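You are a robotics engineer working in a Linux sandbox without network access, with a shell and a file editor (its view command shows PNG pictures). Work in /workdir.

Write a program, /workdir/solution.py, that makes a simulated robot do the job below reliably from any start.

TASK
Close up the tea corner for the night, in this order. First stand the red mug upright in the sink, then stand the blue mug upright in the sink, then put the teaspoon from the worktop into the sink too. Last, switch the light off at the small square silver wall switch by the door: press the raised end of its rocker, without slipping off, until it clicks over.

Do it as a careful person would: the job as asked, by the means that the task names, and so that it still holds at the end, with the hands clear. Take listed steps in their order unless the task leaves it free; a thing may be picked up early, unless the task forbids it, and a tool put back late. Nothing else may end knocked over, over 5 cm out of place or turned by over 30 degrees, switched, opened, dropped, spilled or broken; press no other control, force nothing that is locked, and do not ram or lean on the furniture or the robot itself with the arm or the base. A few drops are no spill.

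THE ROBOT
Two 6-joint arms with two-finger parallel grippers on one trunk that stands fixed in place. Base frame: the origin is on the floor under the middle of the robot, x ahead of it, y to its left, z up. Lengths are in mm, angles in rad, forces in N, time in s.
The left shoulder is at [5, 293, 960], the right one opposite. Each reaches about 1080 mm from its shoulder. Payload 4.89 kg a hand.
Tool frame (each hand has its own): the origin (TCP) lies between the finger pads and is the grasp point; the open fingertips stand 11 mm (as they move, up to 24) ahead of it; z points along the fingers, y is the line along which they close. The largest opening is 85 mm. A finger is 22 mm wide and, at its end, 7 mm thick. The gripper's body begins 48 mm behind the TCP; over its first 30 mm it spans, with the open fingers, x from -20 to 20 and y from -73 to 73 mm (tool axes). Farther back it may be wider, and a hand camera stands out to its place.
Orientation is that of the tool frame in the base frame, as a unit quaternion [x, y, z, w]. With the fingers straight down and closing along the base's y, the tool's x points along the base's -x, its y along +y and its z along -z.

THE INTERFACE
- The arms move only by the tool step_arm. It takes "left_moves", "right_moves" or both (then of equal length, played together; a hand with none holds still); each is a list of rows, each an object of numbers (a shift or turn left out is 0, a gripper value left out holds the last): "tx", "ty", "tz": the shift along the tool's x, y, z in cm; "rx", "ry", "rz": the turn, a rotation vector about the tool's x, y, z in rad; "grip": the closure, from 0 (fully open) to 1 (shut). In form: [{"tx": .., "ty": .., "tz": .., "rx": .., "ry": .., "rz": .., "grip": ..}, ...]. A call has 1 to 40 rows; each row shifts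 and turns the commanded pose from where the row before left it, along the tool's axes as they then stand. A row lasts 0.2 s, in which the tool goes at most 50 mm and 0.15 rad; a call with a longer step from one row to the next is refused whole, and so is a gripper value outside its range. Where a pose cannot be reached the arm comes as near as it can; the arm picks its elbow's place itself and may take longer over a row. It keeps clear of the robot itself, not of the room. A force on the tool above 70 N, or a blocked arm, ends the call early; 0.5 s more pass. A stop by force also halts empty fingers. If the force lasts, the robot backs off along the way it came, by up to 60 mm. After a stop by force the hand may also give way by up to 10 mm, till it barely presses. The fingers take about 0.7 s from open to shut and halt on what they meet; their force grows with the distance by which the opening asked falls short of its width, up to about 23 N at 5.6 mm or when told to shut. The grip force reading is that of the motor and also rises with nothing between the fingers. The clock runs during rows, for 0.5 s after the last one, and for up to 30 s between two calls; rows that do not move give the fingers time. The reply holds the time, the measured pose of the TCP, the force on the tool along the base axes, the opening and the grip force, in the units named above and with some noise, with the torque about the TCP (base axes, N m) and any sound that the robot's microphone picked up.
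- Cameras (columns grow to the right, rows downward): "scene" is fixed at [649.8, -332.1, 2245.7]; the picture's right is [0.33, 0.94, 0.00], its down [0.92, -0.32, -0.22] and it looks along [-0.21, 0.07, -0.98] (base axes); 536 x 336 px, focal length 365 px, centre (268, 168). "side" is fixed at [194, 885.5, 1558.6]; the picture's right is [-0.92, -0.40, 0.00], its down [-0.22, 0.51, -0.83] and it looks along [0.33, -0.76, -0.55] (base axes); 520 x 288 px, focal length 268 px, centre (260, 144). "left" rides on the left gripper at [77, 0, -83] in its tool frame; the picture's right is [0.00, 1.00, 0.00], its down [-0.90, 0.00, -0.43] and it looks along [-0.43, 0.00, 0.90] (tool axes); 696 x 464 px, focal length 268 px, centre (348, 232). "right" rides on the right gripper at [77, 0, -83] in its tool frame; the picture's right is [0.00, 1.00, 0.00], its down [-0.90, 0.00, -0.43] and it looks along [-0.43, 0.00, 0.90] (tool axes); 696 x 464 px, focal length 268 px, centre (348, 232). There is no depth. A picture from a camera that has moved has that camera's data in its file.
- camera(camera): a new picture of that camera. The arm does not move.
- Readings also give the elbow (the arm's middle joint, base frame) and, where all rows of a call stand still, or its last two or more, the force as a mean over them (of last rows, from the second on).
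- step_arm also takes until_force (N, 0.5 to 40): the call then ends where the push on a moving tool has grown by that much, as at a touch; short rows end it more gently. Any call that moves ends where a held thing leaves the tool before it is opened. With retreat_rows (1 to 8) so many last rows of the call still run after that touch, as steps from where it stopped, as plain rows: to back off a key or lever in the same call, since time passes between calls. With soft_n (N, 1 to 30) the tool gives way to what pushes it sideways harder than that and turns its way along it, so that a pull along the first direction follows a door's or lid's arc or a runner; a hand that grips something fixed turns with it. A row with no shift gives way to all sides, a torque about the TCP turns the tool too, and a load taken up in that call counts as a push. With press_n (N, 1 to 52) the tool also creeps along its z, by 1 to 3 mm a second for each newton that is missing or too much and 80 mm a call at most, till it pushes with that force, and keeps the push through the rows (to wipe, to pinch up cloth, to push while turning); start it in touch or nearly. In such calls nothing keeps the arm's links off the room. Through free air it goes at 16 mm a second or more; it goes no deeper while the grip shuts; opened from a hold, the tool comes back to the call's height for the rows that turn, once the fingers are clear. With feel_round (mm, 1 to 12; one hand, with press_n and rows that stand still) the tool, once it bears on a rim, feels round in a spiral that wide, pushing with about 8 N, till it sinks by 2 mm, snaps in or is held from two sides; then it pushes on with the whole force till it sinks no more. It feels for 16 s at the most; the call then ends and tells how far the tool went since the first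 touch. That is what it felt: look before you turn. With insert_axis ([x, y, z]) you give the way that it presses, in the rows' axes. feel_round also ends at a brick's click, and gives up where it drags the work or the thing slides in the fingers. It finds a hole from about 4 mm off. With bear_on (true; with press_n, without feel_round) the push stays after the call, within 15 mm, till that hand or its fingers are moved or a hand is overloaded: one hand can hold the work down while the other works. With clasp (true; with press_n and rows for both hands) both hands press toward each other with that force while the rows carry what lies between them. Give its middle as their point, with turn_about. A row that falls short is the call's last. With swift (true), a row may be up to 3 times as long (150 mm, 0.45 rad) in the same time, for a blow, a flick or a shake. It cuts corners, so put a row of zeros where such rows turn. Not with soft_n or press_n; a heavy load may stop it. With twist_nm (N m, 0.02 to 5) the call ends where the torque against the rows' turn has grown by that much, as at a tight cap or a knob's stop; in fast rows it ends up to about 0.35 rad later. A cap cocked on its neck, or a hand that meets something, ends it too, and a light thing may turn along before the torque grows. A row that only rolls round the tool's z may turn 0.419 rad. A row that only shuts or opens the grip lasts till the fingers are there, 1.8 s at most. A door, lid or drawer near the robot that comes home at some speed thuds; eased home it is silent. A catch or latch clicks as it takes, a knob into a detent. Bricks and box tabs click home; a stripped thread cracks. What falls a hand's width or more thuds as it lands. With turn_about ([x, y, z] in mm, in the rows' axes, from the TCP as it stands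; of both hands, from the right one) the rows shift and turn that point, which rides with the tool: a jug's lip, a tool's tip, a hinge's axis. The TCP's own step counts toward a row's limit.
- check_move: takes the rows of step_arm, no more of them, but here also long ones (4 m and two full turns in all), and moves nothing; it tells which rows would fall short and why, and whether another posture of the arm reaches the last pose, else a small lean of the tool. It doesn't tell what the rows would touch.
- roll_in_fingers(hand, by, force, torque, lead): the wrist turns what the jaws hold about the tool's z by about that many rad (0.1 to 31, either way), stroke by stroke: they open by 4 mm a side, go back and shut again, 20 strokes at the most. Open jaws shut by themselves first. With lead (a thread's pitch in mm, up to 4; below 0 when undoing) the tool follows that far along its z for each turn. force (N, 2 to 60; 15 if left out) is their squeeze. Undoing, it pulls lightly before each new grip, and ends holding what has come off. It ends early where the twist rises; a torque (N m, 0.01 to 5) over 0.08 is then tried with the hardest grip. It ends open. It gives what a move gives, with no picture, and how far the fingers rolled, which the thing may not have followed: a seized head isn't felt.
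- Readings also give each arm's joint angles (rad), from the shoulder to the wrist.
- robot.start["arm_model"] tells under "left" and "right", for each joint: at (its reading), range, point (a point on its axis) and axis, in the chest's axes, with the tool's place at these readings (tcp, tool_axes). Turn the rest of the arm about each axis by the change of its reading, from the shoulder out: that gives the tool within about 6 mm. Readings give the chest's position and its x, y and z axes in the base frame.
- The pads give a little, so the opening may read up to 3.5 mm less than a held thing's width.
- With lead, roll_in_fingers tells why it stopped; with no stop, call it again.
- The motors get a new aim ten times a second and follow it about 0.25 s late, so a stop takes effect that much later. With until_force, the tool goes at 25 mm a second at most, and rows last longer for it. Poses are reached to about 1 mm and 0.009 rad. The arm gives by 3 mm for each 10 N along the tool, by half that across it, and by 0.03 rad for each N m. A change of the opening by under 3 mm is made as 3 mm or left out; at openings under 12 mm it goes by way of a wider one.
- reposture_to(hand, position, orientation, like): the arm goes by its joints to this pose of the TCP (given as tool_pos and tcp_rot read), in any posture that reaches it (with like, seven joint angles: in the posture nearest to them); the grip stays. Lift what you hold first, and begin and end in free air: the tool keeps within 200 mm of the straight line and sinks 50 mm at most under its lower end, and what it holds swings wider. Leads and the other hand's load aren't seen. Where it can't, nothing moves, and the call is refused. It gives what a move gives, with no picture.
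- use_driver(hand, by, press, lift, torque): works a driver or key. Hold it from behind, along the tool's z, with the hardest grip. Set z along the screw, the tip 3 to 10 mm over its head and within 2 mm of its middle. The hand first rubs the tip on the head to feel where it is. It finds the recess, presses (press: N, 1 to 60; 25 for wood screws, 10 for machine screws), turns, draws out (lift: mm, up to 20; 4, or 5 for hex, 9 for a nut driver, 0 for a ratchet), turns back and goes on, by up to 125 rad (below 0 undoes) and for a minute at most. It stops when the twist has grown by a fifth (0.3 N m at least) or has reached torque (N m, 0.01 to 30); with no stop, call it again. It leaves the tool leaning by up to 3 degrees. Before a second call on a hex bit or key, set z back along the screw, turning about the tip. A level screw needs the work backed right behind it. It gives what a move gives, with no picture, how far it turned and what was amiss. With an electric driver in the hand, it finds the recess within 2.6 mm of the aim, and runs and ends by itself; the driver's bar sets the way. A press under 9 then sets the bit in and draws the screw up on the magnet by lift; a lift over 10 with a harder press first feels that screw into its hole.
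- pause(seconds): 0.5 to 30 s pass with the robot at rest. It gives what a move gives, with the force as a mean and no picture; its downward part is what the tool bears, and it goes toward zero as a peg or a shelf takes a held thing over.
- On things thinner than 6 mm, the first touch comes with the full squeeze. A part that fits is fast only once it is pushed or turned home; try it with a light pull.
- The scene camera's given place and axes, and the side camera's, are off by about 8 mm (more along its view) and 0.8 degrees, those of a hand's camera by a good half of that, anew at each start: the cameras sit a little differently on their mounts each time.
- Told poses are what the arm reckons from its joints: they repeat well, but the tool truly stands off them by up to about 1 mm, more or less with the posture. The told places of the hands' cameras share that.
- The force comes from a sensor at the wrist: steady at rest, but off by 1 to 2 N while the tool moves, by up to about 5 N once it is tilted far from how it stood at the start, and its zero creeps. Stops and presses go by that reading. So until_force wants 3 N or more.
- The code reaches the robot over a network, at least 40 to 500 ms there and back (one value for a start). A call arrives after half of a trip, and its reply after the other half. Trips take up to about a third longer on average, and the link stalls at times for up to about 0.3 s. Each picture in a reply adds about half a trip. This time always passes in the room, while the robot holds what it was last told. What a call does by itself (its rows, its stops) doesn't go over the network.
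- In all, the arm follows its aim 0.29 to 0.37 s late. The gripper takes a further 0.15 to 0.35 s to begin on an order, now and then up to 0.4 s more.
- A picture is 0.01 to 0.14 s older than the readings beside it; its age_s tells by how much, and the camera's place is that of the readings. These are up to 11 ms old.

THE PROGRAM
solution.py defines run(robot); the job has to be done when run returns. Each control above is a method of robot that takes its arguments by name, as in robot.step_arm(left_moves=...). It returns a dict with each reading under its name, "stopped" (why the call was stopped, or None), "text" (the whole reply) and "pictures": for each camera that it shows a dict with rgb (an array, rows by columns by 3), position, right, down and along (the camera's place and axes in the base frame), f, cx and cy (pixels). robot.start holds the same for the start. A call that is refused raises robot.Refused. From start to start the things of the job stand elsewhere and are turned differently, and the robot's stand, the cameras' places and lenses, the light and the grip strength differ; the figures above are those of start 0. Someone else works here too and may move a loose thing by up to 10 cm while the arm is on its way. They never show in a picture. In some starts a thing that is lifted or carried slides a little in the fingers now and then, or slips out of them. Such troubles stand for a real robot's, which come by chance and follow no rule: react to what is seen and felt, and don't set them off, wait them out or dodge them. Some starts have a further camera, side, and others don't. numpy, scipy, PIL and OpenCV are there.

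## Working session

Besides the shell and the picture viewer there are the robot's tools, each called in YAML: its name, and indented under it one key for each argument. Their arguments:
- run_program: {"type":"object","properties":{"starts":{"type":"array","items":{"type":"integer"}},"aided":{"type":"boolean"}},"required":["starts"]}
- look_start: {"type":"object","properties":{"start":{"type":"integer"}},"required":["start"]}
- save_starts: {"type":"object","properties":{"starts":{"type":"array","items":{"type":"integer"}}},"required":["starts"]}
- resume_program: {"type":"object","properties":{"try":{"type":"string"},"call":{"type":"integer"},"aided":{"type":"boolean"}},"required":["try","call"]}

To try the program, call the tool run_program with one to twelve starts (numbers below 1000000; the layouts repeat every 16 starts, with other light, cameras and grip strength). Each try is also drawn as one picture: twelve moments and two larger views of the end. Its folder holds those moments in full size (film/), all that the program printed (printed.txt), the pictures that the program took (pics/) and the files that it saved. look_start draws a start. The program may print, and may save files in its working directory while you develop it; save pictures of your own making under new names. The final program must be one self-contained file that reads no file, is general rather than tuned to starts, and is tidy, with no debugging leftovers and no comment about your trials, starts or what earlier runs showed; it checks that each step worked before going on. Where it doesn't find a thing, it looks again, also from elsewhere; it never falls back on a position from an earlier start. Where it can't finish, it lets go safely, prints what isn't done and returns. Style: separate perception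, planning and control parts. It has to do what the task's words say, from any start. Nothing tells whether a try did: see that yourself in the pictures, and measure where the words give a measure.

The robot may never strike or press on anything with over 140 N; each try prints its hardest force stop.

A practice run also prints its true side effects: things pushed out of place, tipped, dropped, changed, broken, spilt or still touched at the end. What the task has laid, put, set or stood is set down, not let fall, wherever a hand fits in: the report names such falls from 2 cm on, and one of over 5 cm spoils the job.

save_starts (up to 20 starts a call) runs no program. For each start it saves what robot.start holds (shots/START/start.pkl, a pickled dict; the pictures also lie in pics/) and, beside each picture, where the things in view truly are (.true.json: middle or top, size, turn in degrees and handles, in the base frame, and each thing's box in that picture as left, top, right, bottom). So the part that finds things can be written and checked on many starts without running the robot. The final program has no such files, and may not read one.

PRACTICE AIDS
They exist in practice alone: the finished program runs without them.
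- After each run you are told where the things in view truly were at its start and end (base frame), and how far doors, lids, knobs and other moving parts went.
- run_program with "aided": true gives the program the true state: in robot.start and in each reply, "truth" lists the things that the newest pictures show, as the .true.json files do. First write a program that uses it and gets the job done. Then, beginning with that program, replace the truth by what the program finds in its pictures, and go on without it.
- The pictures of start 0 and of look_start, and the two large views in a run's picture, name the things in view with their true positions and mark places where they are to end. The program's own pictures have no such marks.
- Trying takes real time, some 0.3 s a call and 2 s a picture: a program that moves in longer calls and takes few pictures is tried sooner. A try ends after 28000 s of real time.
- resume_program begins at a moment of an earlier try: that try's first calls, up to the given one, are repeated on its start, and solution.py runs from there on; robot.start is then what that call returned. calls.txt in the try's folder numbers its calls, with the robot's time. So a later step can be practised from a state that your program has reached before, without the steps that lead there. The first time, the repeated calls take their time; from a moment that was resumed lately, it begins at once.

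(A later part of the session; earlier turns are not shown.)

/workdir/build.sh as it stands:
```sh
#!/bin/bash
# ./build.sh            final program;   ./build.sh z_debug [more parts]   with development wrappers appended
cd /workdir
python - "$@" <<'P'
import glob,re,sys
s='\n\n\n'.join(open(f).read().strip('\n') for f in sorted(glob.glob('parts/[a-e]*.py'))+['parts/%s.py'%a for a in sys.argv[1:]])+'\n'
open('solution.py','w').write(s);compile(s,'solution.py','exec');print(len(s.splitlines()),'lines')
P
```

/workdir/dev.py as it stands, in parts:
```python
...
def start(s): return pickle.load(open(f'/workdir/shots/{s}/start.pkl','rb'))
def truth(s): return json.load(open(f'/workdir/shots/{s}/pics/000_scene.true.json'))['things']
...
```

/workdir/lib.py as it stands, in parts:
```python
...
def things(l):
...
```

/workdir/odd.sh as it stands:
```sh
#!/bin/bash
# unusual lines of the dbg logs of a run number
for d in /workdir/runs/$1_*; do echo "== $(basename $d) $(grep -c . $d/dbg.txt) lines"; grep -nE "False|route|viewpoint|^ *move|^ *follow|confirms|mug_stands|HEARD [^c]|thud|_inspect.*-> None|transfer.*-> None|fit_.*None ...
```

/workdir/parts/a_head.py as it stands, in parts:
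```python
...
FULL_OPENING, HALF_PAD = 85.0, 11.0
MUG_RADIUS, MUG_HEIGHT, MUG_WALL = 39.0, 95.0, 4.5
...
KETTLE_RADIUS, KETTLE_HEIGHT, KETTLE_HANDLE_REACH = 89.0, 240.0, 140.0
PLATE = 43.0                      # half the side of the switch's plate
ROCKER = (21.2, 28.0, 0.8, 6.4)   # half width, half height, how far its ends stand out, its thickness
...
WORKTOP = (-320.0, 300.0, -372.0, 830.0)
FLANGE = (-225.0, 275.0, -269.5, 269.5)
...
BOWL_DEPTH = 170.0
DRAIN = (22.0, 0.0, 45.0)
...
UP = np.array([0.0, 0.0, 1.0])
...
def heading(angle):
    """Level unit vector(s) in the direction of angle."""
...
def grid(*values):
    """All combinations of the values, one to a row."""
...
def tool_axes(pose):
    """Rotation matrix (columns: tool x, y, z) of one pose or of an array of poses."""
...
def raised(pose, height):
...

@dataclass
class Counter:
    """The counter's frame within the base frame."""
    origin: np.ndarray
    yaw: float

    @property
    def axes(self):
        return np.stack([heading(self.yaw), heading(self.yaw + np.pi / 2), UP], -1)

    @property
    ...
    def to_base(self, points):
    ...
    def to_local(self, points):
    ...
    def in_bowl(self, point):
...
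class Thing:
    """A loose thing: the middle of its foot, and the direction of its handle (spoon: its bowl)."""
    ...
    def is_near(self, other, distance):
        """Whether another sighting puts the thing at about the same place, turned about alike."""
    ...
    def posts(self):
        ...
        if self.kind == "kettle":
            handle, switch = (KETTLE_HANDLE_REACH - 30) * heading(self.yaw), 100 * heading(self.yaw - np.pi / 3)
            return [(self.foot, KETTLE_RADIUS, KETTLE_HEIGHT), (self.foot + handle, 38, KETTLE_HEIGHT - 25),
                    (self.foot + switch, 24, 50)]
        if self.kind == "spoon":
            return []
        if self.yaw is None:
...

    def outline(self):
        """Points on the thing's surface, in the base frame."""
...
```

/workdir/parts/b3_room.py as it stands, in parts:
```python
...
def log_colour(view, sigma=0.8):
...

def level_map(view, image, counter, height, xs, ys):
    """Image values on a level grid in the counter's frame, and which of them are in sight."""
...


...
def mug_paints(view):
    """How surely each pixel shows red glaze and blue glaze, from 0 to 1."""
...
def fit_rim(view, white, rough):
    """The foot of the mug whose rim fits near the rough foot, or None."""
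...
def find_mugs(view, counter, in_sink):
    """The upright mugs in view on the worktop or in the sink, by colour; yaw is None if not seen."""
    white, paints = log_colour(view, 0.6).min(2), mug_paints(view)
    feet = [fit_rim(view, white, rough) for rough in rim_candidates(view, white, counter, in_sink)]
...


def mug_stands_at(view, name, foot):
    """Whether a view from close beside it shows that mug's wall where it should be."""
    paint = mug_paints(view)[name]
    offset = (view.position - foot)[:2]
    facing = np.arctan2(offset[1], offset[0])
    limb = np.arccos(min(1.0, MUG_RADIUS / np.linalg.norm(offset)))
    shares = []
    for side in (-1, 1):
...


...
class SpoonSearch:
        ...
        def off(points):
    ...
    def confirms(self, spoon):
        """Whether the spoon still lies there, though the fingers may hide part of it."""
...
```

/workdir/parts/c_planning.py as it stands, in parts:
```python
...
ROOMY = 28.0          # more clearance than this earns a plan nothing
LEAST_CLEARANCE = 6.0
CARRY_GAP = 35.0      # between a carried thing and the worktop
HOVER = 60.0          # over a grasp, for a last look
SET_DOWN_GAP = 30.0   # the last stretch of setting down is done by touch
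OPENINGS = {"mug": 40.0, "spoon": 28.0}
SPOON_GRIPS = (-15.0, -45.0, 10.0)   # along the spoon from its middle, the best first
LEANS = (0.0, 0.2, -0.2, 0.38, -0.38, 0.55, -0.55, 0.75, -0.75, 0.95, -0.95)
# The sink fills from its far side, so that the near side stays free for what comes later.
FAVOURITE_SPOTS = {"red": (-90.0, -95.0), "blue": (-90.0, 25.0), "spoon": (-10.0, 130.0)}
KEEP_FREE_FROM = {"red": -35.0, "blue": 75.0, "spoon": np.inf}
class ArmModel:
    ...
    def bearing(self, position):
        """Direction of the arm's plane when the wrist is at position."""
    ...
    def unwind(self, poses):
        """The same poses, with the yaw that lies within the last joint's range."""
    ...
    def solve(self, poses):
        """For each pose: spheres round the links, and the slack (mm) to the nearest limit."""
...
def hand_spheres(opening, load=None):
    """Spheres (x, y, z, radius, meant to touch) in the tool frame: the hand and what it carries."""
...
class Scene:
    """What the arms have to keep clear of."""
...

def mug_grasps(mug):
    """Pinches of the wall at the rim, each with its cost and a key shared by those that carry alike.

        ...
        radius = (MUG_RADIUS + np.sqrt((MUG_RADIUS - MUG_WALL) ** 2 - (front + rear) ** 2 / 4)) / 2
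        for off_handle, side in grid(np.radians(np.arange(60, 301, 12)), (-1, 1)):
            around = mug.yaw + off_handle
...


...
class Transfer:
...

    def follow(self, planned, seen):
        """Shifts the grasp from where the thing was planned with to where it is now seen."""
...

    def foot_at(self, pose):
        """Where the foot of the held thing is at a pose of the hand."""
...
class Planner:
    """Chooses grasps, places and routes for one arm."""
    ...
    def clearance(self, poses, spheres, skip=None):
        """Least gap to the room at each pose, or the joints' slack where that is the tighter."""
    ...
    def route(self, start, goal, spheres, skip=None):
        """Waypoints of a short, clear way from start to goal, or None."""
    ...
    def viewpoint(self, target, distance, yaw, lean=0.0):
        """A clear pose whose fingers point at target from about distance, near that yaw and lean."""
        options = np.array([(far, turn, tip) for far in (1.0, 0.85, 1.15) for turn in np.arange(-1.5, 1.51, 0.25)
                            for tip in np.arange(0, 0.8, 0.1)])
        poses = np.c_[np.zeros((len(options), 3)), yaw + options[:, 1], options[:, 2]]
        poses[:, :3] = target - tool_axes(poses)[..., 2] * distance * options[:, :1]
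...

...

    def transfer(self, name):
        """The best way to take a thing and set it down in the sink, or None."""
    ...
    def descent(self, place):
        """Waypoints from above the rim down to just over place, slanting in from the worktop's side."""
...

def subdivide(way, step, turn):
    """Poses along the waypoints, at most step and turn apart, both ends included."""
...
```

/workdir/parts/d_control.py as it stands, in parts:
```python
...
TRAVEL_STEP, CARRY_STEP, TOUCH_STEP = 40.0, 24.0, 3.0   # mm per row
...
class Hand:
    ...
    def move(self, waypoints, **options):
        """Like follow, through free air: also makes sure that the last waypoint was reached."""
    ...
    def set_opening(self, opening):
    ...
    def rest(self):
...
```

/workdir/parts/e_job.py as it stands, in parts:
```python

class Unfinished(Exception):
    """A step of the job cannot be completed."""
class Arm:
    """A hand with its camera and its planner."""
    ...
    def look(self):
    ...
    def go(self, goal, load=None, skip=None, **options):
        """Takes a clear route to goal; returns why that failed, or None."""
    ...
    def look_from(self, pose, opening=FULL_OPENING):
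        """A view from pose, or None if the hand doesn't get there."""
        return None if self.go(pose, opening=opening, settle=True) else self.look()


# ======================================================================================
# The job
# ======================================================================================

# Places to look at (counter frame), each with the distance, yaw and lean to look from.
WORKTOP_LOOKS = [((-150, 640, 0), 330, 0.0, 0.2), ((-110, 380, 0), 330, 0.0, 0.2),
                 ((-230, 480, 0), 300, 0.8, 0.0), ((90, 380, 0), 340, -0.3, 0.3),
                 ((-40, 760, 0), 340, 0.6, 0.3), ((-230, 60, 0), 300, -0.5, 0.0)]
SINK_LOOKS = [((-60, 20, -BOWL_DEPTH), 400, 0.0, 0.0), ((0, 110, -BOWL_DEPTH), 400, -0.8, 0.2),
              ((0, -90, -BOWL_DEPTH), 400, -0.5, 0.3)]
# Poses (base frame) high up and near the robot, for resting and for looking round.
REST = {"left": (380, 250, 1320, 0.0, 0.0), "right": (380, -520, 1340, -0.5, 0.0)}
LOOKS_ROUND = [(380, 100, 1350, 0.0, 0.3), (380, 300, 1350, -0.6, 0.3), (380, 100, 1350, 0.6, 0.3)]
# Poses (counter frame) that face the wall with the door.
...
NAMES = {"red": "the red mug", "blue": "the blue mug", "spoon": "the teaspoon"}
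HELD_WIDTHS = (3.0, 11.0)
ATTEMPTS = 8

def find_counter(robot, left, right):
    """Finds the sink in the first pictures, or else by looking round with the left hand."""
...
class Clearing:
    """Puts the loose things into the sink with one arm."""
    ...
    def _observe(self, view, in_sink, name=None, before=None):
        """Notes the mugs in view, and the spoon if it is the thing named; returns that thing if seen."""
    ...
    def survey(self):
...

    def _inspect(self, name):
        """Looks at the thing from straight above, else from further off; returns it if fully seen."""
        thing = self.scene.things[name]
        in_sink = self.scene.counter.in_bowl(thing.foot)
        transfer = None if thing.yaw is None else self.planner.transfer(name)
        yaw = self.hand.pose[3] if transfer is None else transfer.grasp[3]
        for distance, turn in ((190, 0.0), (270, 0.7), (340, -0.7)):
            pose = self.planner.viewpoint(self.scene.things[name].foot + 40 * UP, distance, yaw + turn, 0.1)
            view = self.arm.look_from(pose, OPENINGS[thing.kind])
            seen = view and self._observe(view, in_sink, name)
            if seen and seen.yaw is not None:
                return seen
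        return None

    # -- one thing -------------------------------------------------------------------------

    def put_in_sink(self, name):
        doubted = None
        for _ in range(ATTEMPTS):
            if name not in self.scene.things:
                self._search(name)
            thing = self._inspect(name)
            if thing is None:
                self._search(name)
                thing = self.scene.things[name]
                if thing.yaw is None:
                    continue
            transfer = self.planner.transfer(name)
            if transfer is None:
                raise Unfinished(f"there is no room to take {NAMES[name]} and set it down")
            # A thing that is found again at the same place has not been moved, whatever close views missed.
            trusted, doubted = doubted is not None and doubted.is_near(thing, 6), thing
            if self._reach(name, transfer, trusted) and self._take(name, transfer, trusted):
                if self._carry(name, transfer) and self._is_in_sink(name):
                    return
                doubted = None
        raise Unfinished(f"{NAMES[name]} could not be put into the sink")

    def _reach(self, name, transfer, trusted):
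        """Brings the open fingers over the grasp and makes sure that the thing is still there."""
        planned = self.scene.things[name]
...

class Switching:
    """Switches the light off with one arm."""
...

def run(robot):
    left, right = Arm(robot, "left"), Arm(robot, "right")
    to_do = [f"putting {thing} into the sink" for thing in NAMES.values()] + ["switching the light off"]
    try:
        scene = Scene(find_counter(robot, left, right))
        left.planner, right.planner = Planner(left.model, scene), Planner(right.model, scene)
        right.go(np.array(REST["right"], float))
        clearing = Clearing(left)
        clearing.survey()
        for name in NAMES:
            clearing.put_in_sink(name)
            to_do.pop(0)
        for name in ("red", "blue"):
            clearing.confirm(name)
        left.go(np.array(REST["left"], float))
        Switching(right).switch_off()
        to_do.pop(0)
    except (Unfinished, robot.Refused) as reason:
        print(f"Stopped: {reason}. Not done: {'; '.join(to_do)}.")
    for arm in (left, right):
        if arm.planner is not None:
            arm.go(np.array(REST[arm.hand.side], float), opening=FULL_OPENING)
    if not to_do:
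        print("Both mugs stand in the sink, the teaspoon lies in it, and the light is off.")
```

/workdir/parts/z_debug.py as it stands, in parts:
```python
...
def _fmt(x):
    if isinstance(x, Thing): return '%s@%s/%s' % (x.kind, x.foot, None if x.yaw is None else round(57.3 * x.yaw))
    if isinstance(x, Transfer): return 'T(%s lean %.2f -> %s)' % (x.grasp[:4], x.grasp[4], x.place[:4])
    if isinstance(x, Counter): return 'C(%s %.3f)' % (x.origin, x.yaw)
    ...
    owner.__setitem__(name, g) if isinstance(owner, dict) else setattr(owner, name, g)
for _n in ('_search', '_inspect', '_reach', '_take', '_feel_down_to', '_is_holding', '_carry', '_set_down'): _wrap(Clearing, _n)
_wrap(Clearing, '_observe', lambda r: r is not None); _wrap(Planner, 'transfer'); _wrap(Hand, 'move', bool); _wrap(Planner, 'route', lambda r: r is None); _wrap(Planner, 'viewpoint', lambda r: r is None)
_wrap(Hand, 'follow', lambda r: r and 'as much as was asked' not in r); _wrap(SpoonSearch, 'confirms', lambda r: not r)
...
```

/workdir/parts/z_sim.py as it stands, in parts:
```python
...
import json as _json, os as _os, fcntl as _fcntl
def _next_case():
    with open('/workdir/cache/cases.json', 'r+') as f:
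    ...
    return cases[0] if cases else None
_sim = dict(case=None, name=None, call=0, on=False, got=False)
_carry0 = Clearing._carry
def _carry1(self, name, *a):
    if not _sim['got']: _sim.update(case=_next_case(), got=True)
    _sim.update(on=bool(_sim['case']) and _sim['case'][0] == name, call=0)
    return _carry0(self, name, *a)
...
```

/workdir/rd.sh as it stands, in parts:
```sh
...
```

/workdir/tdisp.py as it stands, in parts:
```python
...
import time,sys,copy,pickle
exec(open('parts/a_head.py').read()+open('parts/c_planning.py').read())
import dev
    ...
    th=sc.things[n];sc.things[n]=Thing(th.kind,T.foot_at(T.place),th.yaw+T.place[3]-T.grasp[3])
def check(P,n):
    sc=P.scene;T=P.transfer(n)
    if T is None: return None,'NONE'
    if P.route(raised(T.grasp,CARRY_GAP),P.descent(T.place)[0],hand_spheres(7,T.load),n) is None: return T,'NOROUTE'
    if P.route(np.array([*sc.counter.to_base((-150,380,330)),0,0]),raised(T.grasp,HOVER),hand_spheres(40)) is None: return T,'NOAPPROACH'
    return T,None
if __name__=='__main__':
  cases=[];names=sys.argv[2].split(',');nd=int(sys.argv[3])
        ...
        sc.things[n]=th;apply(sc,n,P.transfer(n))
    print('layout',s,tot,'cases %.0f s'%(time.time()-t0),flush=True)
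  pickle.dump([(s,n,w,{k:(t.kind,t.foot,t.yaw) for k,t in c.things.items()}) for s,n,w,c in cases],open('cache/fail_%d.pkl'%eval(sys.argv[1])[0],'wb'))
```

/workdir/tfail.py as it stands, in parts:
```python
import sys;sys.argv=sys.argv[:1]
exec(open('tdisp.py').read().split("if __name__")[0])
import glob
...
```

View /workdir/viz/k.png

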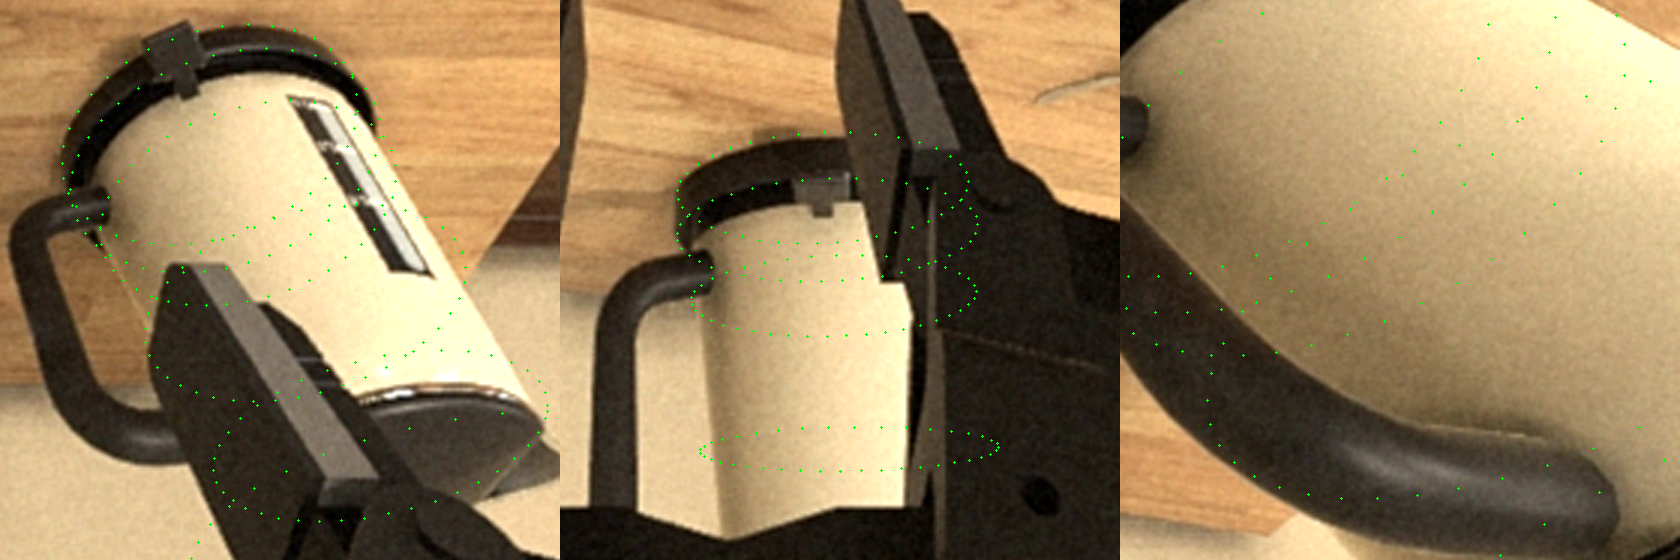

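```bash
cd /workdir; python - <<'E'
p='parts/a_head.py'; s=open(p).read()
a=s.index('            handle, switch = (KETTLE'); b=s.index('        if self.kind == "spoon":\n            return []')
s=s[:a]+'''            return [(self.foot + out * heading(self.yaw + turn), radius, height)
                    for out, turn, radius, height in KETTLE_PARTS]
'''+s[b:]
s=s.replace('''PLATE = 43.0 ''','''# Base, body, spout, handle and switch: how far out, turn from the handle, radius, height.
KETTLE_PARTS = [(0, 0, KETTLE_RADIUS, 28), (0, 0, 80, 110), (0, 0, 73, KETTLE_HEIGHT), (72, np.pi, 28, KETTLE_HEIGHT),
                (90, 0, 22, 225), (122, 0, 24, 220), (100, -np.pi / 3, 24, 50)]
PLATE = 43.0 ''')
open(p,'w').write(s)

p='parts/c_planning.py'; s=open(p).read()
s=s.replace("LEANS = (0.0, 0.2, -0.2, 0.38, -0.38, 0.55, -0.55, 0.75, -0.75, 0.95, -0.95)","LEANS = np.array([-0.95, -0.75, -0.55, -0.38, -0.2, 0.0, 0.2, 0.38, 0.55, 0.7, 0.82, 0.95])")
s=s.replace("np.radians(np.arange(60, 301, 12))","np.radians(np.arange(54, 307, 6))")
a=s.index('@dataclass\nclass Transfer'); b=s.index('    def follow(self, planned')
s=s[:a]+'''@dataclass
class Transfer:
    """Where to take a thing, the way down to its place, and its outline and foot in the tool frame."""
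    grasp: np.ndarray
    descent: list
    place: np.ndarray
    load: np.ndarray
    foot: np.ndarray

'''+s[b:]
a=s.index('    def transfer(self, name):'); b=s.index('def subdivide')
s=s[:a]+'''    def transfer(self, name, failed=()):
        """The best way to take a thing and set it down, or None; grasps that have failed come last.

        Where no grasp within reach also fits into the sink, the place is a roomier one on the worktop.
        """
        thing = self.scene.things[name]
        grasps, costs, families = zip(*(mug_grasps if thing.kind == "mug" else spoon_grasps)(thing))
        grasps = self.arm.unwind(grasps)
        approach = [raised(grasps, HOVER), raised(grasps, SET_DOWN_GAP)]
        costs = costs + self._approach_cost(grasps, approach, hand_spheres(OPENINGS[thing.kind]), name)
        for grasp in failed:
            costs += 60 * (np.linalg.norm((grasps - grasp) / (25, 25, 25, 0.4, 0.25), axis=1) < 1)
        for in_sink in (True, False):
            best, best_cost, tried = None, np.inf, []
            for index in np.argsort(costs):
                if costs[index] >= best_cost:
                    break
                if tried.count(families[index]) < 2:
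                    tried.append(families[index])
                    transfer, cost = self._placement(name, grasps[index], in_sink)
                    if costs[index] + cost < best_cost:
                        best, best_cost = transfer, costs[index] + cost
            if best is not None:
                return best
        return None

    def _approach_cost(self, poses, approach, spheres, skip):
        """Cost of coming down to each pose by way of approach: zero with room, infinite with none."""
        gap = self.clearance(poses, spheres[spheres[:, 4] == 0], skip)
        for stage in reversed(approach):
            fit = gap >= LEAST_CLEARANCE
            gap[fit] = np.minimum(gap[fit], self.clearance(stage[fit], spheres, skip))
        twist = np.abs(poses[:, 3] - self.arm.bearing(poses[:, :3]))
        return np.where(gap >= LEAST_CLEARANCE, np.maximum(0, ROOMY - gap) ** 2 / 8 + 1.5 * twist, np.inf)

    def _descent(self, place, from_above_sink):
        """Waypoints down to just over place; into the sink they slant in from the worktop's side."""
        aside = np.r_[self.scene.counter.axes[:, 1], 0, 0]
        stages = [(BOWL_DEPTH + CARRY_GAP, 55), (160, 28), (115, 0)] * from_above_sink + [(70, 0), (SET_DOWN_GAP, 0)]
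        return [raised(place, height) + shift * aside for height, shift in stages]

    def _spots(self, name, in_sink):
        """Spots (counter frame) for a thing's foot in the sink or on the worktop, with their costs."""
        if in_sink:
            spots = grid(np.arange(-110, 111, 20), np.arange(-155, 146, 20), [-BOWL_DEPTH])
            spots = spots[np.linalg.norm(spots[:, :2] - DRAIN[:2], axis=1) > DRAIN[2]]
            return spots, 0.15 * np.linalg.norm(spots[:, :2] - FAVOURITE_SPOTS[name], axis=1)
        spots = grid(np.arange(WORKTOP[0] + 90, 0, 25), np.arange(FLANGE[3] + 80, WORKTOP[3] - 80, 25), [0.0])
        room = np.min([np.linalg.norm(spots - self.scene.counter.to_local(other.foot), axis=1)
                       - 70 * (other.kind == "kettle") for other in self.scene.things.values()], 0)
        return spots[room > 130], (0.1 * spots[:, 1] - 0.5 * np.minimum(room, 220))[room > 130] + 80

    def _placement(self, name, grasp, in_sink):
        """The best transfer of a thing that is taken at grasp, and the cost of setting it down."""
        thing, counter = self.scene.things[name], self.scene.counter
        axes = tool_axes(grasp)
        load, foot = (thing.outline() - grasp[:3]) @ axes, (thing.foot - grasp[:3]) @ axes
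        spots, spot_costs = self._spots(name, in_sink)
        spot, yaws = grid(np.arange(len(spots)), np.arange(0, 2 * np.pi, np.pi / 9)).T
        poses = np.c_[counter.to_base(spots[spot.astype(int)]), yaws, np.full(len(yaws), grasp[4])]
        poses[:, :3] -= tool_axes(poses) @ foot
        poses = self.arm.unwind(poses)
        costs = spot_costs[spot.astype(int)] + 1.5 * np.abs(poses[:, 3] - grasp[3])

        fit = self.arm.solve(poses)[2] > 0
        if in_sink:
            lying = counter.to_local(poses[:, None, :3] + np.einsum("nij,kj->nki", tool_axes(poses), load))
            on_drain = np.linalg.norm(lying[..., :2] - DRAIN[:2], axis=2) < DRAIN[2] + 6
            fit &= ~np.any(on_drain & (lying[..., 2] < 5 - BOWL_DEPTH), 1)
            costs += 0.7 * np.maximum(0, lying[..., 1].max(1) - KEEP_FREE_FROM[name])
        if not fit.any():
            return None, np.inf
        poses, enters = poses[fit], in_sink and not counter.in_bowl(thing.foot)
        spheres = hand_spheres(OPENINGS[thing.kind], load)
        costs = costs[fit] + self._approach_cost(poses, self._descent(poses, enters), spheres, name)
        place = poses[np.argmin(costs)]
        return Transfer(grasp, self._descent(place, enters), place, load, foot), costs.min()


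'''+s[b:]
open(p,'w').write(s)
p='tdisp.py'; s=open(p).read()
s=s.replace("P.descent(T.place)[0]","T.descent[0]").replace("    return T,None\n","""    if T.place[2]>880:
        keep=sc.things[n];apply(sc,n,T);T2,why=check(P,n) if depth==0 and 0 else (P.transfer(n),None);sc.things[n]=keep
        if T2 is None or T2.place[2]>880: return T,'RELAY-STUCK'
        RELAYS.append(1)
    return T,None
""").replace("def check(P,n):","RELAYS=[]\ndef check(P,n,depth=0):").replace("'cases %.0f s'%(time.time()-t0)","'cases %.0f s'%(time.time()-t0),len(RELAYS)")
open(p,'w').write(s)
E
bash rd.sh red,blue,spoon 24; tail -qn1 o1.txt o2.txt; python tfail.py
```

```text
7 spoon NONE dir 60 [-63. 612.] base [748. 507.] yaw -114
10 blue NONE dir 30 [222. 399.] base [1033.  244.] yaw -143
16 layouts 679 cases 345 s
layout 7 49 cases 20 s 1
layout 15 42 cases 16 s 2
7 spoon NONE [-63. 612.] ok grasps 0 [] best 4 [1.15 0.38] slack 94 tight [  0. -43. -50.  19.] 4
10 blue NONE [222. 399.] ok grasps 0 [] best 5 [0.44 0.95] slack 67 tight link10 5
```

```bash
cd /workdir; python - <<'E'
p='parts/c_planning.py'; s=open(p).read()
s=s.replace('''LEAST_CLEARANCE = 6.0
''','''LEAST_CLEARANCE = 6.0
TIGHTEST_GRASP = 2.0  # clearance that will do where a thing can be taken in no other way
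''')
s=s.replace('''HOVER = 60.0          # over a grasp, for a last look
''','')
s=s.replace('''def mug_grasps(mug):''','''def hover(grasp):
    """The pose over a grasp for a last look; higher where a forward lean brings the camera down."""
    return raised(grasp, 60) + 70 * np.maximum(0, grasp[..., 4:] - 0.55) * np.r_[UP, 0, 0]


def mug_grasps(mug):''')
s=s.replace('''        approach = [raised(grasps, HOVER), raised(grasps, SET_DOWN_GAP)]
        costs = costs + self._approach_cost(grasps, approach, hand_spheres(OPENINGS[thing.kind]), name)
''','''        approach = [hover(grasps), raised(grasps, SET_DOWN_GAP)]
        costs = costs + self._approach_cost(grasps, approach, hand_spheres(OPENINGS[thing.kind]), name, TIGHTEST_GRASP)
''')
s=s.replace('''    def _approach_cost(self, poses, approach, spheres, skip):''','''    def _approach_cost(self, poses, approach, spheres, skip, least=LEAST_CLEARANCE):''')
s=s.replace('''            fit = gap >= LEAST_CLEARANCE
''','''            fit = gap >= least
''')
s=s.replace('''        return np.where(gap >= LEAST_CLEARANCE, np.maximum(0, ROOMY - gap) ** 2 / 8 + 1.5 * twist, np.inf)''','''        costs = np.maximum(0, ROOMY - gap) ** 2 / 8 + 100 * (gap < LEAST_CLEARANCE) + 1.5 * twist
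        return np.where(gap >= least, costs, np.inf)''')
s=s.replace('''        options = np.array([(far, turn, tip) for far in (1.0, 0.85, 1.15) for turn in np.arange(-1.5, 1.51, 0.25)
                            for tip in np.arange(0, 0.8, 0.1)])
''','''        options = grid((1.0, 0.85, 1.15), np.arange(-1.5, 1.51, 0.25), np.arange(-0.7, 0.91, 0.1))
''')
open(p,'w').write(s)

p='parts/b3_room.py'; s=open(p).read()
s=s.replace('''    """Whether a view from close beside it shows that mug's wall where it should be."""
    paint = mug_paints(view)[name]
    offset = (view.position - foot)[:2]
    facing = np.arctan2(offset[1], offset[0])
    limb = np.arccos(min(1.0, MUG_RADIUS / np.linalg.norm(offset)))
''','''    """Whether a close view shows that mug where it should be: its wall from beside, its rim from above."""
    offset = (view.position - foot)[:2]
    if np.linalg.norm(offset) < 1.6 * MUG_RADIUS:
        return fit_rim(view, whiteness(view), foot) is not None
    paint = mug_paints(view)[name]
    facing, limb = np.arctan2(offset[1], offset[0]), np.arccos(MUG_RADIUS / np.linalg.norm(offset))
''')
s=s.replace('''def level_map(''','''def whiteness(view):
    return log_colour(view, 0.6).min(2)


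def level_map(''').replace("white, paints = log_colour(view, 0.6).min(2), mug_paints(view)","white, paints = whiteness(view), mug_paints(view)")
open(p,'w').write(s)

p='parts/e_job.py'; s=open(p).read()
s=s.replace('''        return None if self.go(pose, opening=opening, settle=True) else self.look()
''','''        return None if self.go(pose, opening=opening, settle=True) else self.look()

    def is_holding(self):
        self.hand.rest()
        return HELD_WIDTHS[0] < self.hand.opening < HELD_WIDTHS[1]

    def withdraw(self):
        """Sets down whatever the hand still holds, and goes to rest."""
        if self.is_holding():
            self.hand.follow([raised(self.hand.pose, -2 * BOWL_DEPTH)], step=TOUCH_STEP, until_force=4)
            self.hand.set_opening(OPENINGS["spoon"])
            self.hand.move([raised(self.hand.pose, 60)], step=CARRY_STEP)
        if self.planner is not None:
            self.go(np.array(REST[self.hand.side]), opening=FULL_OPENING)
''')
s=s.replace('''HELD_WIDTHS = (3.0, 11.0)
''','')
s=s.replace('''class Unfinished(Exception):''','''HELD_WIDTHS = (3.0, 14.0)
REST = {"left": (380, 250, 1320, 0.0, 0.0), "right": (380, -520, 1340, -0.5, 0.0)}


class Unfinished(Exception):''')
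s=s.replace('''# Poses (base frame) high up and near the robot, for resting and for looking round.
REST = {"left": (380, 250, 1320, 0.0, 0.0), "right": (380, -520, 1340, -0.5, 0.0)}
''','''# Poses (base frame) high up and near the robot, for looking round.
''')
a=s.index('    def _inspect(self, name):'); b=s.index('class Switching:')
s=s[:a]+'''    def _inspect(self, name):
        """Looks at the thing from close above, else from further off; says whether it was fully seen."""
        thing = self.scene.things[name]
        in_sink = self.scene.counter.in_bowl(thing.foot)
        transfer = None if thing.yaw is None else self.planner.transfer(name)
        yaw = self.hand.pose[3] if transfer is None else transfer.grasp[3]
        for distance, turn in ((190, 0.0), (270, 0.7), (340, -0.7)):
            pose = self.planner.viewpoint(self.scene.things[name].foot + 40 * UP, distance, yaw + turn, 0.1)
            view = self.arm.look_from(pose, OPENINGS[thing.kind])
            seen = view and self._observe(view, in_sink, name)
            if seen and seen.yaw is not None:
                return True
        return False

    def is_in_sink(self, name):
        """Looks whether the thing is on the sink's floor; a mug is only recognised when upright."""
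        self._search(name, sink_first=True)
        return self.scene.counter.in_bowl(self.scene.things[name].foot)

    # -- handling --------------------------------------------------------------------------

    def put_in_sink(self, name):
        earlier, failed = None, []
        for _ in range(ATTEMPTS):
            if name not in self.scene.things or not self._inspect(name):
                self._search(name)
            thing = self.scene.things[name]
            # A thing that is found again at the same place has not been moved, whatever close views missed.
            trusted, earlier = earlier is not None and earlier.is_near(thing, 6), thing
            transfer = None if thing.yaw is None else self.planner.transfer(name, failed)
            if transfer is None:
                if self.scene.counter.in_bowl(thing.foot):
                    return
                if trusted and thing.yaw is not None:
                    raise Unfinished(f"there is no room to take {NAMES[name]}")
            elif not (self._reach(name, transfer, trusted) and self._take(name, transfer, trusted)
                      and self._carry(name, transfer)):
                failed.append(transfer.grasp)
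            elif self.scene.counter.in_bowl(self.scene.things[name].foot) and self.is_in_sink(name):
                return
        raise Unfinished(f"{NAMES[name]} could not be put into the sink")

    def _reach(self, name, transfer, trusted):
        """Brings the open fingers over the grasp and makes sure that the thing is still there."""
        planned = self.scene.things[name]
        view = self.arm.look_from(hover(transfer.grasp), OPENINGS[planned.kind])
        if view is None:
            return False
        seen = self._observe(view, self.scene.counter.in_bowl(planned.foot), name)
        if seen is None or not seen.is_near(planned, 12):
            return seen is None and trusted
        transfer.follow(planned, seen)
        return not self.hand.move([hover(transfer.grasp)])

    def _take(self, name, transfer, trusted):
        """Lowers the fingers and shuts them on the thing; rises again, open, if that fails."""
        thing, hand = self.scene.things[name], self.hand
        if thing.kind == "mug":
            ready = not hand.follow([transfer.grasp], step=5, until_force=6)
            ready = ready and (trusted or mug_stands_at(self.arm.look(), name, thing.foot))
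        else:
            in_sink = self.scene.counter.in_bowl(thing.foot)
            ready = self._feel_down_to(transfer.grasp)
            ready = ready and (trusted or self._spoon_search(self.arm.look(), in_sink).confirms(thing))
        if ready:
            hand.set_opening(0)
            if self.arm.is_holding():
                return True
            hand.set_opening(OPENINGS[thing.kind])
        hand.move([hover(transfer.grasp)], step=CARRY_STEP)
        return False

    def _feel_down_to(self, pose):
        """Touches the surface under pose with the fingertips and stops just clear of it."""
        if self.hand.follow([raised(pose, 14)], step=5, until_force=5):
            return False
        touched = self.hand.follow([raised(pose, -12)], step=TOUCH_STEP, until_force=4)
        return bool(touched) and self.hand.position[2] < pose[2] + 6 and not self.hand.move([raised(self.hand.pose, 2)])

    def _carry(self, name, transfer):
        """Carries the held thing to its place and sets it down; says whether it got there in the hand.

        A thing whose way is blocked is put back; one that has left the fingers is looked for.
        """
        hand, counter = self.hand, self.scene.counter
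        lifted = raised(transfer.grasp, CARRY_GAP)
        stopped = (hand.move([lifted], step=12)
                   or self.arm.go(transfer.descent[0], transfer.load, name, step=CARRY_STEP)
                   or hand.move(transfer.descent[1:], step=CARRY_STEP))
        if stopped and self.arm.is_holding():
            self.arm.go(lifted, transfer.load, name, step=CARRY_STEP)
        if self._set_down(name, transfer):
            hand.move([hover(hand.pose)] if stopped else transfer.descent[::-1], step=CARRY_STEP)
            return not stopped
        over_sink = counter.in_bowl(np.r_[transfer.foot_at(hand.pose)[:2], counter.floor])
        hand.move([raised(hand.pose, 45)], step=CARRY_STEP)
        self._search(name, sink_first=over_sink)
        return False

    def _set_down(self, name, transfer):
        """Lowers the held thing until something bears it, and lets go; says whether it was still held."""
        hand, thing, counter = self.hand, self.scene.things[name], self.scene.counter
        if not self.arm.is_holding():
            return False
        depth = transfer.foot_at(hand.pose)[2] - counter.floor + 15
        hand.follow([raised(hand.pose, -depth)], step=TOUCH_STEP, until_force=4)
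        if not self.arm.is_holding():
            return False
        hand.set_opening(OPENINGS[thing.kind] - 8)
        foot = transfer.foot_at(hand.pose)
        foot[2] = counter.floor if counter.in_bowl(foot) else counter.top
        self.scene.things[name] = Thing(thing.kind, foot, thing.yaw + hand.pose[3] - transfer.grasp[3])
        return True


'''+s[b:]
a=s.index('def run(robot):')
s=s[:a]+'''def run(robot):
    left, right = Arm(robot, "left"), Arm(robot, "right")
    to_do = [f"putting {thing} into the sink" for thing in NAMES.values()] + ["switching the light off"]
    try:
        scene = Scene(find_counter(robot, left, right))
        left.planner, right.planner = Planner(left.model, scene), Planner(right.model, scene)
        right.withdraw()
        clearing = Clearing(left)
        clearing.survey()
        for name in NAMES:
            clearing.put_in_sink(name)
            to_do.pop(0)
        for name in ("red", "blue"):
            if not clearing.is_in_sink(name):
                clearing.put_in_sink(name)
        left.withdraw()
        Switching(right).switch_off()
        print("Both mugs stand in the sink, the teaspoon lies in it, and the light is off.")
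    except (Unfinished, robot.Refused) as reason:
        print(f"Stopped: {reason}. Not done: {'; '.join(to_do)}.")
    finally:
        left.withdraw()
        right.withdraw()
'''
open(p,'w').write(s)

p='parts/z_debug.py'; s=open(p).read()
s=s.replace("'_is_holding', ","").replace("_wrap(Clearing, '_observe'","_wrap(Arm, 'is_holding'); _wrap(Clearing, '_observe'").replace("(x.grasp[:4], x.grasp[4], x.place[:4])","(x.grasp[:4], x.grasp[4], x.place[:4])")
s=s.replace("_wrap(Arm, 'is_holding')","_wrap(Arm, 'is_holding', bool)")
open(p,'w').write(s)

p='tdisp.py'; s=open(p).read()
s=s.replace("    if P.route(np.array([*sc.counter.to_base((-150,380,330)),0,0]),raised(T.grasp,HOVER),hand_spheres(40)) is None: return T,'NOAPPROACH'\n","""    vp=P.viewpoint(sc.things[n].foot+40*UP,190,T.grasp[3],.1)
    if vp is None: return T,'NOVIEW'
    if P.route(P.viewpoint(sc.counter.to_base((-60,20,-170)),400,0,0),vp,hand_spheres(85)) is None: return T,'NOVIEWROUTE'
    if P.route(vp,hover(T.grasp),hand_spheres(40)) is None: return T,'NOAPPROACH'
""")
open(p,'w').write(s)
E
bash rd.sh red,blue,spoon 24; tail -qn1 o1.txt o2.txt; grep -ho "lean [-0-9.]*" runs/01[01]*/dbg.txt | sort | uniq -c
```

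```text
16 layouts 679 cases 375 s
layout 7 49 cases 23 s 1
layout 15 42 cases 18 s 3
      3 lean -0.20
     75 lean 0.00
     35 lean 0.20
     20 lean 0.38
```

```bash
cd /workdir
python - <<'E'
p='parts/e_job.py'; s=open(p).read()
s=s.replace('''    to_do = [f"putting {thing} into the sink" for thing in NAMES.values()] + ["switching the light off"]
''','''    to_do = [f"putting {thing} into the sink" for thing in NAMES.values()]
    to_do += ["making sure that both mugs still stand there", "switching the light off"]
''').replace('''                clearing.put_in_sink(name)
        left.withdraw()
''','''                clearing.put_in_sink(name)
        to_do.pop(0)
        left.withdraw()
''')
open(p,'w').write(s)
p='parts/z_sim.py'; s=open(p).read()
s=s.replace("""    if not _sim['got']: _sim.update(case=_next_case(), got=True)
""","")
s+='''
_put0 = Clearing.put_in_sink
def _put1(self, name):
    if not _sim['got']:
        key = '%d' % round(_sim['truth'][0]['centre'][0])
        _sim.update(case=_json.load(open('/workdir/cache/cases.json')).get(key), got=True)
    case = _sim['case']
    if case and case[0] == 'put' and case[1] == name:
        _sim['case'] = None
        spots0, place0 = Planner._spots, Planner._placement
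        Planner._spots = lambda s, n, in_sink: (np.array([[case[2], case[3], 0.0]]), np.zeros(1))
        Planner._placement = lambda s, n, g, in_sink: place0(s, n, g, False) if len(case) < 5 or abs(g[4] - case[4]) < .01 else (None, np.inf)
        for _ in range(3):
            self._inspect(name) or self._search(name)
            t = self.planner.transfer(name)
            ok = t and self._reach(name, t, False) and self._take(name, t, False) and self._carry(name, t)
            _log('SIM put', case, ok)
            if ok: break
        Planner._spots, Planner._placement = spots0, place0
        self._search(name)
    return _put0(self, name)
Clearing.put_in_sink = _put1
_run0 = run
def run(robot):
    t = robot.start['truth']; _sim['truth'] = t['things'] if isinstance(t, dict) else t
    _run0(robot)
'''
a=s.index('def _next_case'); b=s.index('_sim = dict'); s=s[:a]+s[b:]
open(p,'w').write(s)
E
cat > cases.py <<'E'
import sys,json,dev
C=eval(sys.argv[1]);json.dump({'%d'%round(dev.truth(s%16)[0]['centre'][0]):c for s,c in C.items()},open('/workdir/cache/cases.json','w'))
E
python -c "
import dev;print([round(dev.truth(s)[0]['centre'][0]) for s in range(16)])"
./build.sh z_debug z_sim; python cases.py "{4:['put','blue',208,353],10:['put','blue',205,370],15:['put','blue',235,350],7:['put','spoon',-85,590],12:['put','blue',165,400],5:['put','blue',200,330]}"
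```

```text
[478, 559, 479, 546, 517, 547, 540, 627, 468, 581, 672, 649, 542, 533, 552, 587]
1571 lines
```

run_program:
  starts: [4,10,15,7,12,5]
  aided: true

```text
start 4: the program ran to its end; ended at 223 s after 110 calls; force stops 0; side effects: none; picture: runs/013_start4/film.png
truly, at the start (base frame, mm): mug middle [517.0, 363.0, 957.0], turned 164.0 degrees; sink bowl inside top [761.0, -205.0, 740.0], turned -90.0 degrees; mug middle [879.0, 123.0, 957.0], turned 103.0 degrees; teaspoon middle [498.0, 89.0, 917.0], turned 68.0 degrees; door light switch rocker middle [560.0, -936.0, 1243.0], turned to 7.0 degrees (shut -7.0, open 7.0)
truly, at the end (base frame, mm): mug middle [671.0, -306.0, 787.0], turned 94.0 degrees; sink bowl inside top [761.0, -205.0, 740.0], turned -90.0 degrees; mug middle [709.0, -172.0, 787.0], turned -25.0 degrees; teaspoon middle [773.0, -80.0, 747.0], turned -180.0 degrees; door light switch rocker middle [560.0, -936.0, 1243.0], turned to -7.0 degrees (shut -7.0, open 7.0)
truly, parts that move: door light switch rocker turns from -7 (shut) to 7 (open) degrees: 7 at the start, -7 to 7 on the way, -7 at the end; kettle lid turns from 0 (shut) to 82 (open) degrees: -0 at the start, -0 to -0 on the way, -0 at the end; kettle switch turns from 0 (shut) to 14 (open) degrees: 0 at the start, 0 to 0 on the way, 0 at the end; tap spout turns from 0 (shut) to 60 (open) degrees: 0 at the start, 0 to 0 on the way, 0 at the end; tap lever turns from 0 (shut) to 40 (open) degrees: 0 at the start, 0 to 0 on the way, 0 at the end; top tea counter drawer slides from 0 (shut) to 475 (open) mm: 0 at the start, 0 to 0 on the way, 0 at the end; second tea counter drawer slides from 0 (shut) to 475 (open) mm: 0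 at the start, 0 to 0 on the way, 0 at the end; right tea counter sink cupboard door turns from 0 (shut) to 94 (open) degrees: 0 at the start, 0 to 0 on the way, 0 at the end
Both mugs stand in the sink, the teaspoon lies in it, and the light is off.

start 10: the program ran to its end; ended at 208 s after 110 calls; force stops 0; side effects: none; picture: runs/013_start10/film.png
truly, at the start (base frame, mm): mug middle [672.0, 178.0, 957.0], turned -6.0 degrees; sink bowl inside top [811.0, -155.0, 740.0], turned -90.0 degrees; mug middle [931.0, 183.0, 957.0], turned -143.0 degrees; teaspoon middle [659.0, 290.0, 917.0], turned 1.0 degrees; door light switch rocker middle [610.0, -886.0, 1243.0], turned to 7.0 degrees (shut -7.0, open 7.0)
truly, at the end (base frame, mm): mug middle [709.0, -266.0, 787.0], turned -129.0 degrees; sink bowl inside top [811.0, -155.0, 740.0], turned -90.0 degrees; mug middle [741.0, -136.0, 787.0], turned 96.0 degrees; teaspoon middle [822.0, -32.0, 747.0], turned -1.0 degrees; door light switch rocker middle [610.0, -886.0, 1243.0], turned to -7.0 degrees (shut -7.0, open 7.0)
truly, parts that move: door light switch rocker turns from -7 (shut) to 7 (open) degrees: 7 at the start, -7 to 7 on the way, -7 at the end; kettle lid turns from 0 (shut) to 82 (open) degrees: -0 at the start, -0 to -0 on the way, -0 at the end; kettle switch turns from 0 (shut) to 14 (open) degrees: 0 at the start, 0 to 0 on the way, 0 at the end; tap spout turns from 0 (shut) to 60 (open) degrees: 0 at the start, 0 to 0 on the way, 0 at the end; tap lever turns from 0 (shut) to 40 (open) degrees: 0 at the start, 0 to 0 on the way, 0 at the end; top tea counter drawer slides from 0 (shut) to 475 (open) mm: 0 at the start, 0 to 0 on the way, 0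 at the end; second tea counter drawer slides from 0 (shut) to 475 (open) mm: 0 at the start, 0 to 0 on the way, 0 at the end; right tea counter sink cupboard door turns from 0 (shut) to 94 (open) degrees: 0 at the start, 0 to 0 on the way, 0 at the end
Both mugs stand in the sink, the teaspoon lies in it, and the light is off.

start 15: the program ran to its end; ended at 220 s after 113 calls; force stops 0; side effects: none; picture: runs/013_start15/film.png
truly, at the start (base frame, mm): mug middle [587.0, 179.0, 957.0], turned -113.0 degrees; sink bowl inside top [761.0, -155.0, 740.0], turned -90.0 degrees; mug middle [894.0, 180.0, 957.0], turned -170.0 degrees; teaspoon middle [688.0, 247.0, 917.0], turned 89.0 degrees; door light switch rocker middle [560.0, -886.0, 1243.0], turned to 7.0 degrees (shut -7.0, open 7.0)
truly, at the end (base frame, mm): mug middle [680.0, -266.0, 787.0], turned -129.0 degrees; sink bowl inside top [761.0, -155.0, 740.0], turned -90.0 degrees; mug middle [689.0, -135.0, 787.0], turned 95.0 degrees; teaspoon middle [749.0, -31.0, 747.0], turned 160.0 degrees; door light switch rocker middle [560.0, -886.0, 1243.0], turned to -7.0 degrees (shut -7.0, open 7.0)
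truly, parts that move: door light switch rocker turns from -7 (shut) to 7 (open) degrees: 7 at the start, -7 to 7 on the way, -7 at the end; kettle lid turns from 0 (shut) to 82 (open) degrees: -0 at the start, -0 to -0 on the way, -0 at the end; kettle switch turns from 0 (shut) to 14 (open) degrees: 0 at the start, 0 to 0 on the way, 0 at the end; tap spout turns from 0 (shut) to 60 (open) degrees: 0 at the start, 0 to 0 on the way, 0 at the end; tap lever turns from 0 (shut) to 40 (open) degrees: 0 at the start, 0 to 0 on the way, 0 at the end; top tea counter drawer slides from 0 (shut) to 475 (open) mm: 0 at the start, 0 to 0 on the way, 0 at the end; second tea counter drawer slides from 0 (shut) to 475 (open) mm: 0 at the start, 0 to 0 on the way, 0 at the end; left tea counter sink cupboard door turns from 0 (shut) to 94 (open) degrees: 0 at the start, 0 to 0 on the way, 0 at the end
Both mugs stand in the sink, the teaspoon lies in it, and the light is off.

start 7: the program ran to its end; ended at 197 s after 114 calls; force stops 0; side effects: none; picture: runs/013_start7/film.png
truly, at the start (base frame, mm): mug middle [627.0, 266.0, 957.0], turned -128.0 degrees; sink bowl inside top [811.0, -105.0, 740.0], turned -90.0 degrees; mug middle [811.0, 242.0, 957.0], turned -7.0 degrees; teaspoon middle [698.0, 420.0, 917.0], turned -100.0 degrees; door light switch rocker middle [610.0, -836.0, 1243.0], turned to 7.0 degrees (shut -7.0, open 7.0)
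truly, at the end (base frame, mm): mug middle [732.0, -215.0, 787.0], turned -126.0 degrees; sink bowl inside top [811.0, -105.0, 740.0], turned -90.0 degrees; mug middle [732.0, -93.0, 787.0], turned -127.0 degrees; teaspoon middle [822.0, 19.0, 747.0], turned 179.0 degrees; door light switch rocker middle [610.0, -836.0, 1243.0], turned to -7.0 degrees (shut -7.0, open 7.0)
truly, parts that move: door light switch rocker turns from -7 (shut) to 7 (open) degrees: 7 at the start, -7 to 7 on the way, -7 at the end; kettle lid turns from 0 (shut) to 82 (open) degrees: -0 at the start, -0 to -0 on the way, -0 at the end; kettle switch turns from 0 (shut) to 14 (open) degrees: 0 at the start, 0 to 0 on the way, 0 at the end; tap spout turns from 0 (shut) to 60 (open) degrees: 0 at the start, 0 to 0 on the way, 0 at the end; tap lever turns from 0 (shut) to 40 (open) degrees: 0 at the start, 0 to 0 on the way, 0 at the end; top tea counter drawer slides from 0 (shut) to 475 (open) mm: 0 at the start, 0 to 0 on the way, 0 at the end; second tea counter drawer slides from 0 (shut) to 475 (open) mm: 0 at the start, 0 to 0 on the way, 0 at the end; third tea counter drawer slides from 0 (shut) to 475 (open) mm: 0 at the start, 0 to 0 on the way, 0 at the end
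Both mugs stand in the sink, the teaspoon lies in it, and the light is off.

start 12: the program ran to its end; ended at 221 s after 110 calls; force stops 0; side effects: none; picture: runs/013_start12/film.png
truly, at the start (base frame, mm): mug middle [542.0, 128.0, 957.0], turned -55.0 degrees; sink bowl inside top [811.0, -205.0, 740.0], turned -90.0 degrees; mug middle [885.0, 173.0, 957.0], turned 164.0 degrees; teaspoon middle [646.0, 464.0, 917.0], turned 156.0 degrees; door light switch rocker middle [610.0, -936.0, 1243.0], turned to 7.0 degrees (shut -7.0, open 7.0)
truly, at the end (base frame, mm): mug middle [710.0, -294.0, 787.0], turned -138.0 degrees; sink bowl inside top [811.0, -205.0, 740.0], turned -90.0 degrees; mug middle [754.0, -165.0, 787.0], turned 55.0 degrees; teaspoon middle [821.0, -62.0, 747.0], turned -160.0 degrees; door light switch rocker middle [610.0, -936.0, 1243.0], turned to -7.0 degrees (shut -7.0, open 7.0)
truly, parts that move: door light switch rocker turns from -7 (shut) to 7 (open) degrees: 7 at the start, -7 to 7 on the way, -7 at the end; kettle lid turns from 0 (shut) to 82 (open) degrees: -0 at the start, -0 to -0 on the way, -0 at the end; kettle switch turns from 0 (shut) to 14 (open) degrees: 0 at the start, 0 to 0 on the way, 0 at the end; tap spout turns from 0 (shut) to 60 (open) degrees: 0 at the start, 0 to 0 on the way, 0 at the end; tap lever turns from 0 (shut) to 40 (open) degrees: 0 at the start, 0 to 0 on the way, 0 at the end; top tea counter drawer slides from 0 (shut) to 475 (open) mm: 0 at the start, 0 to 0 on the way, 0 at the end; second tea counter drawer slides from 0 (shut) to 475 (open) mm: 0 at the start, 0 to 0 on the way, 0 at the end; left tea counter sink cupboard door turns from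 0 (shut) to 94 (open) degrees: 0 at the start, 0 to 0 on the way, 0 at the end
Both mugs stand in the sink, the teaspoon lies in it, and the light is off.

start 5: the program ran to its end; ended at 235 s after 111 calls; force stops 0; side effects: none; picture: runs/013_start5/film.png
truly, at the start (base frame, mm): mug middle [547.0, 215.0, 957.0], turned 76.0 degrees; sink bowl inside top [811.0, -155.0, 740.0], turned -90.0 degrees; mug middle [942.0, 176.0, 957.0], turned 73.0 degrees; teaspoon middle [549.0, 388.0, 917.0], turned 156.0 degrees; door light switch rocker middle [610.0, -886.0, 1243.0], turned to 7.0 degrees (shut -7.0, open 7.0)
truly, at the end (base frame, mm): mug middle [740.0, -256.0, 787.0], turned -16.0 degrees; sink bowl inside top [811.0, -155.0, 740.0], turned -90.0 degrees; mug middle [730.0, -147.0, 787.0], turned -59.0 degrees; teaspoon middle [797.0, -30.0, 747.0], turned 160.0 degrees; door light switch rocker middle [610.0, -886.0, 1243.0], turned to -7.0 degrees (shut -7.0, open 7.0)
truly, parts that move: door light switch rocker turns from -7 (shut) to 7 (open) degrees: 7 at the start, -7 to 7 on the way, -7 at the end; kettle lid turns from 0 (shut) to 82 (open) degrees: -0 at the start, -0 to -0 on the way, -0 at the end; kettle switch turns from 0 (shut) to 14 (open) degrees: 0 at the start, 0 to 0 on the way, 0 at the end; tap spout turns from 0 (shut) to 60 (open) degrees: 0 at the start, 0 to 0 on the way, 0 at the end; tap lever turns from 0 (shut) to 40 (open) degrees: 0 at the start, 0 to 0 on the way, 0 at the end; top tea counter drawer slides from 0 (shut) to 475 (open) mm: 0 at the start, 0 to 0 on the way, 0 at the end; right tea counter sink cupboard door turns from 0 (shut) to 94 (open) degrees: 0 at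 the start, 0 to 0 on the way, 0 at the end; second tea counter drawer slides from 0 (shut) to 475 (open) mm: 0 at the start, 0 to 0 on the way, 0 at the end
Both mugs stand in the sink, the teaspoon lies in it, and the light is off.
```

```bash
cd /workdir; ./odd.sh 013
```

```text
== 013_start10 74 lines
32:SIM put ['put', 'blue', 205, 370] True
== 013_start12 72 lines
31:SIM put ['put', 'blue', 165, 400] True
== 013_start15 77 lines
31:SIM put ['put', 'blue', 235, 350] True
38:_reach blue -> False | [ 968.3  212.9 1080.3] o39.6 f[-1.6  0.1  0.1]
== 013_start4 75 lines
32:SIM put ['put', 'blue', 208, 353] True
44:  follow -> stopped in row 15 (left hand): the arm was blocked (forearm on something outside); the commanded pose is now the measured one | [ 663.9 -154.2  844.9] o9.6 f[ 2.   0.  -2.2]
== 013_start5 73 lines
31:SIM put ['put', 'blue', 200, 330] True
== 013_start7 74 lines
46:SIM put ['put', 'spoon', -85, 590] True
```

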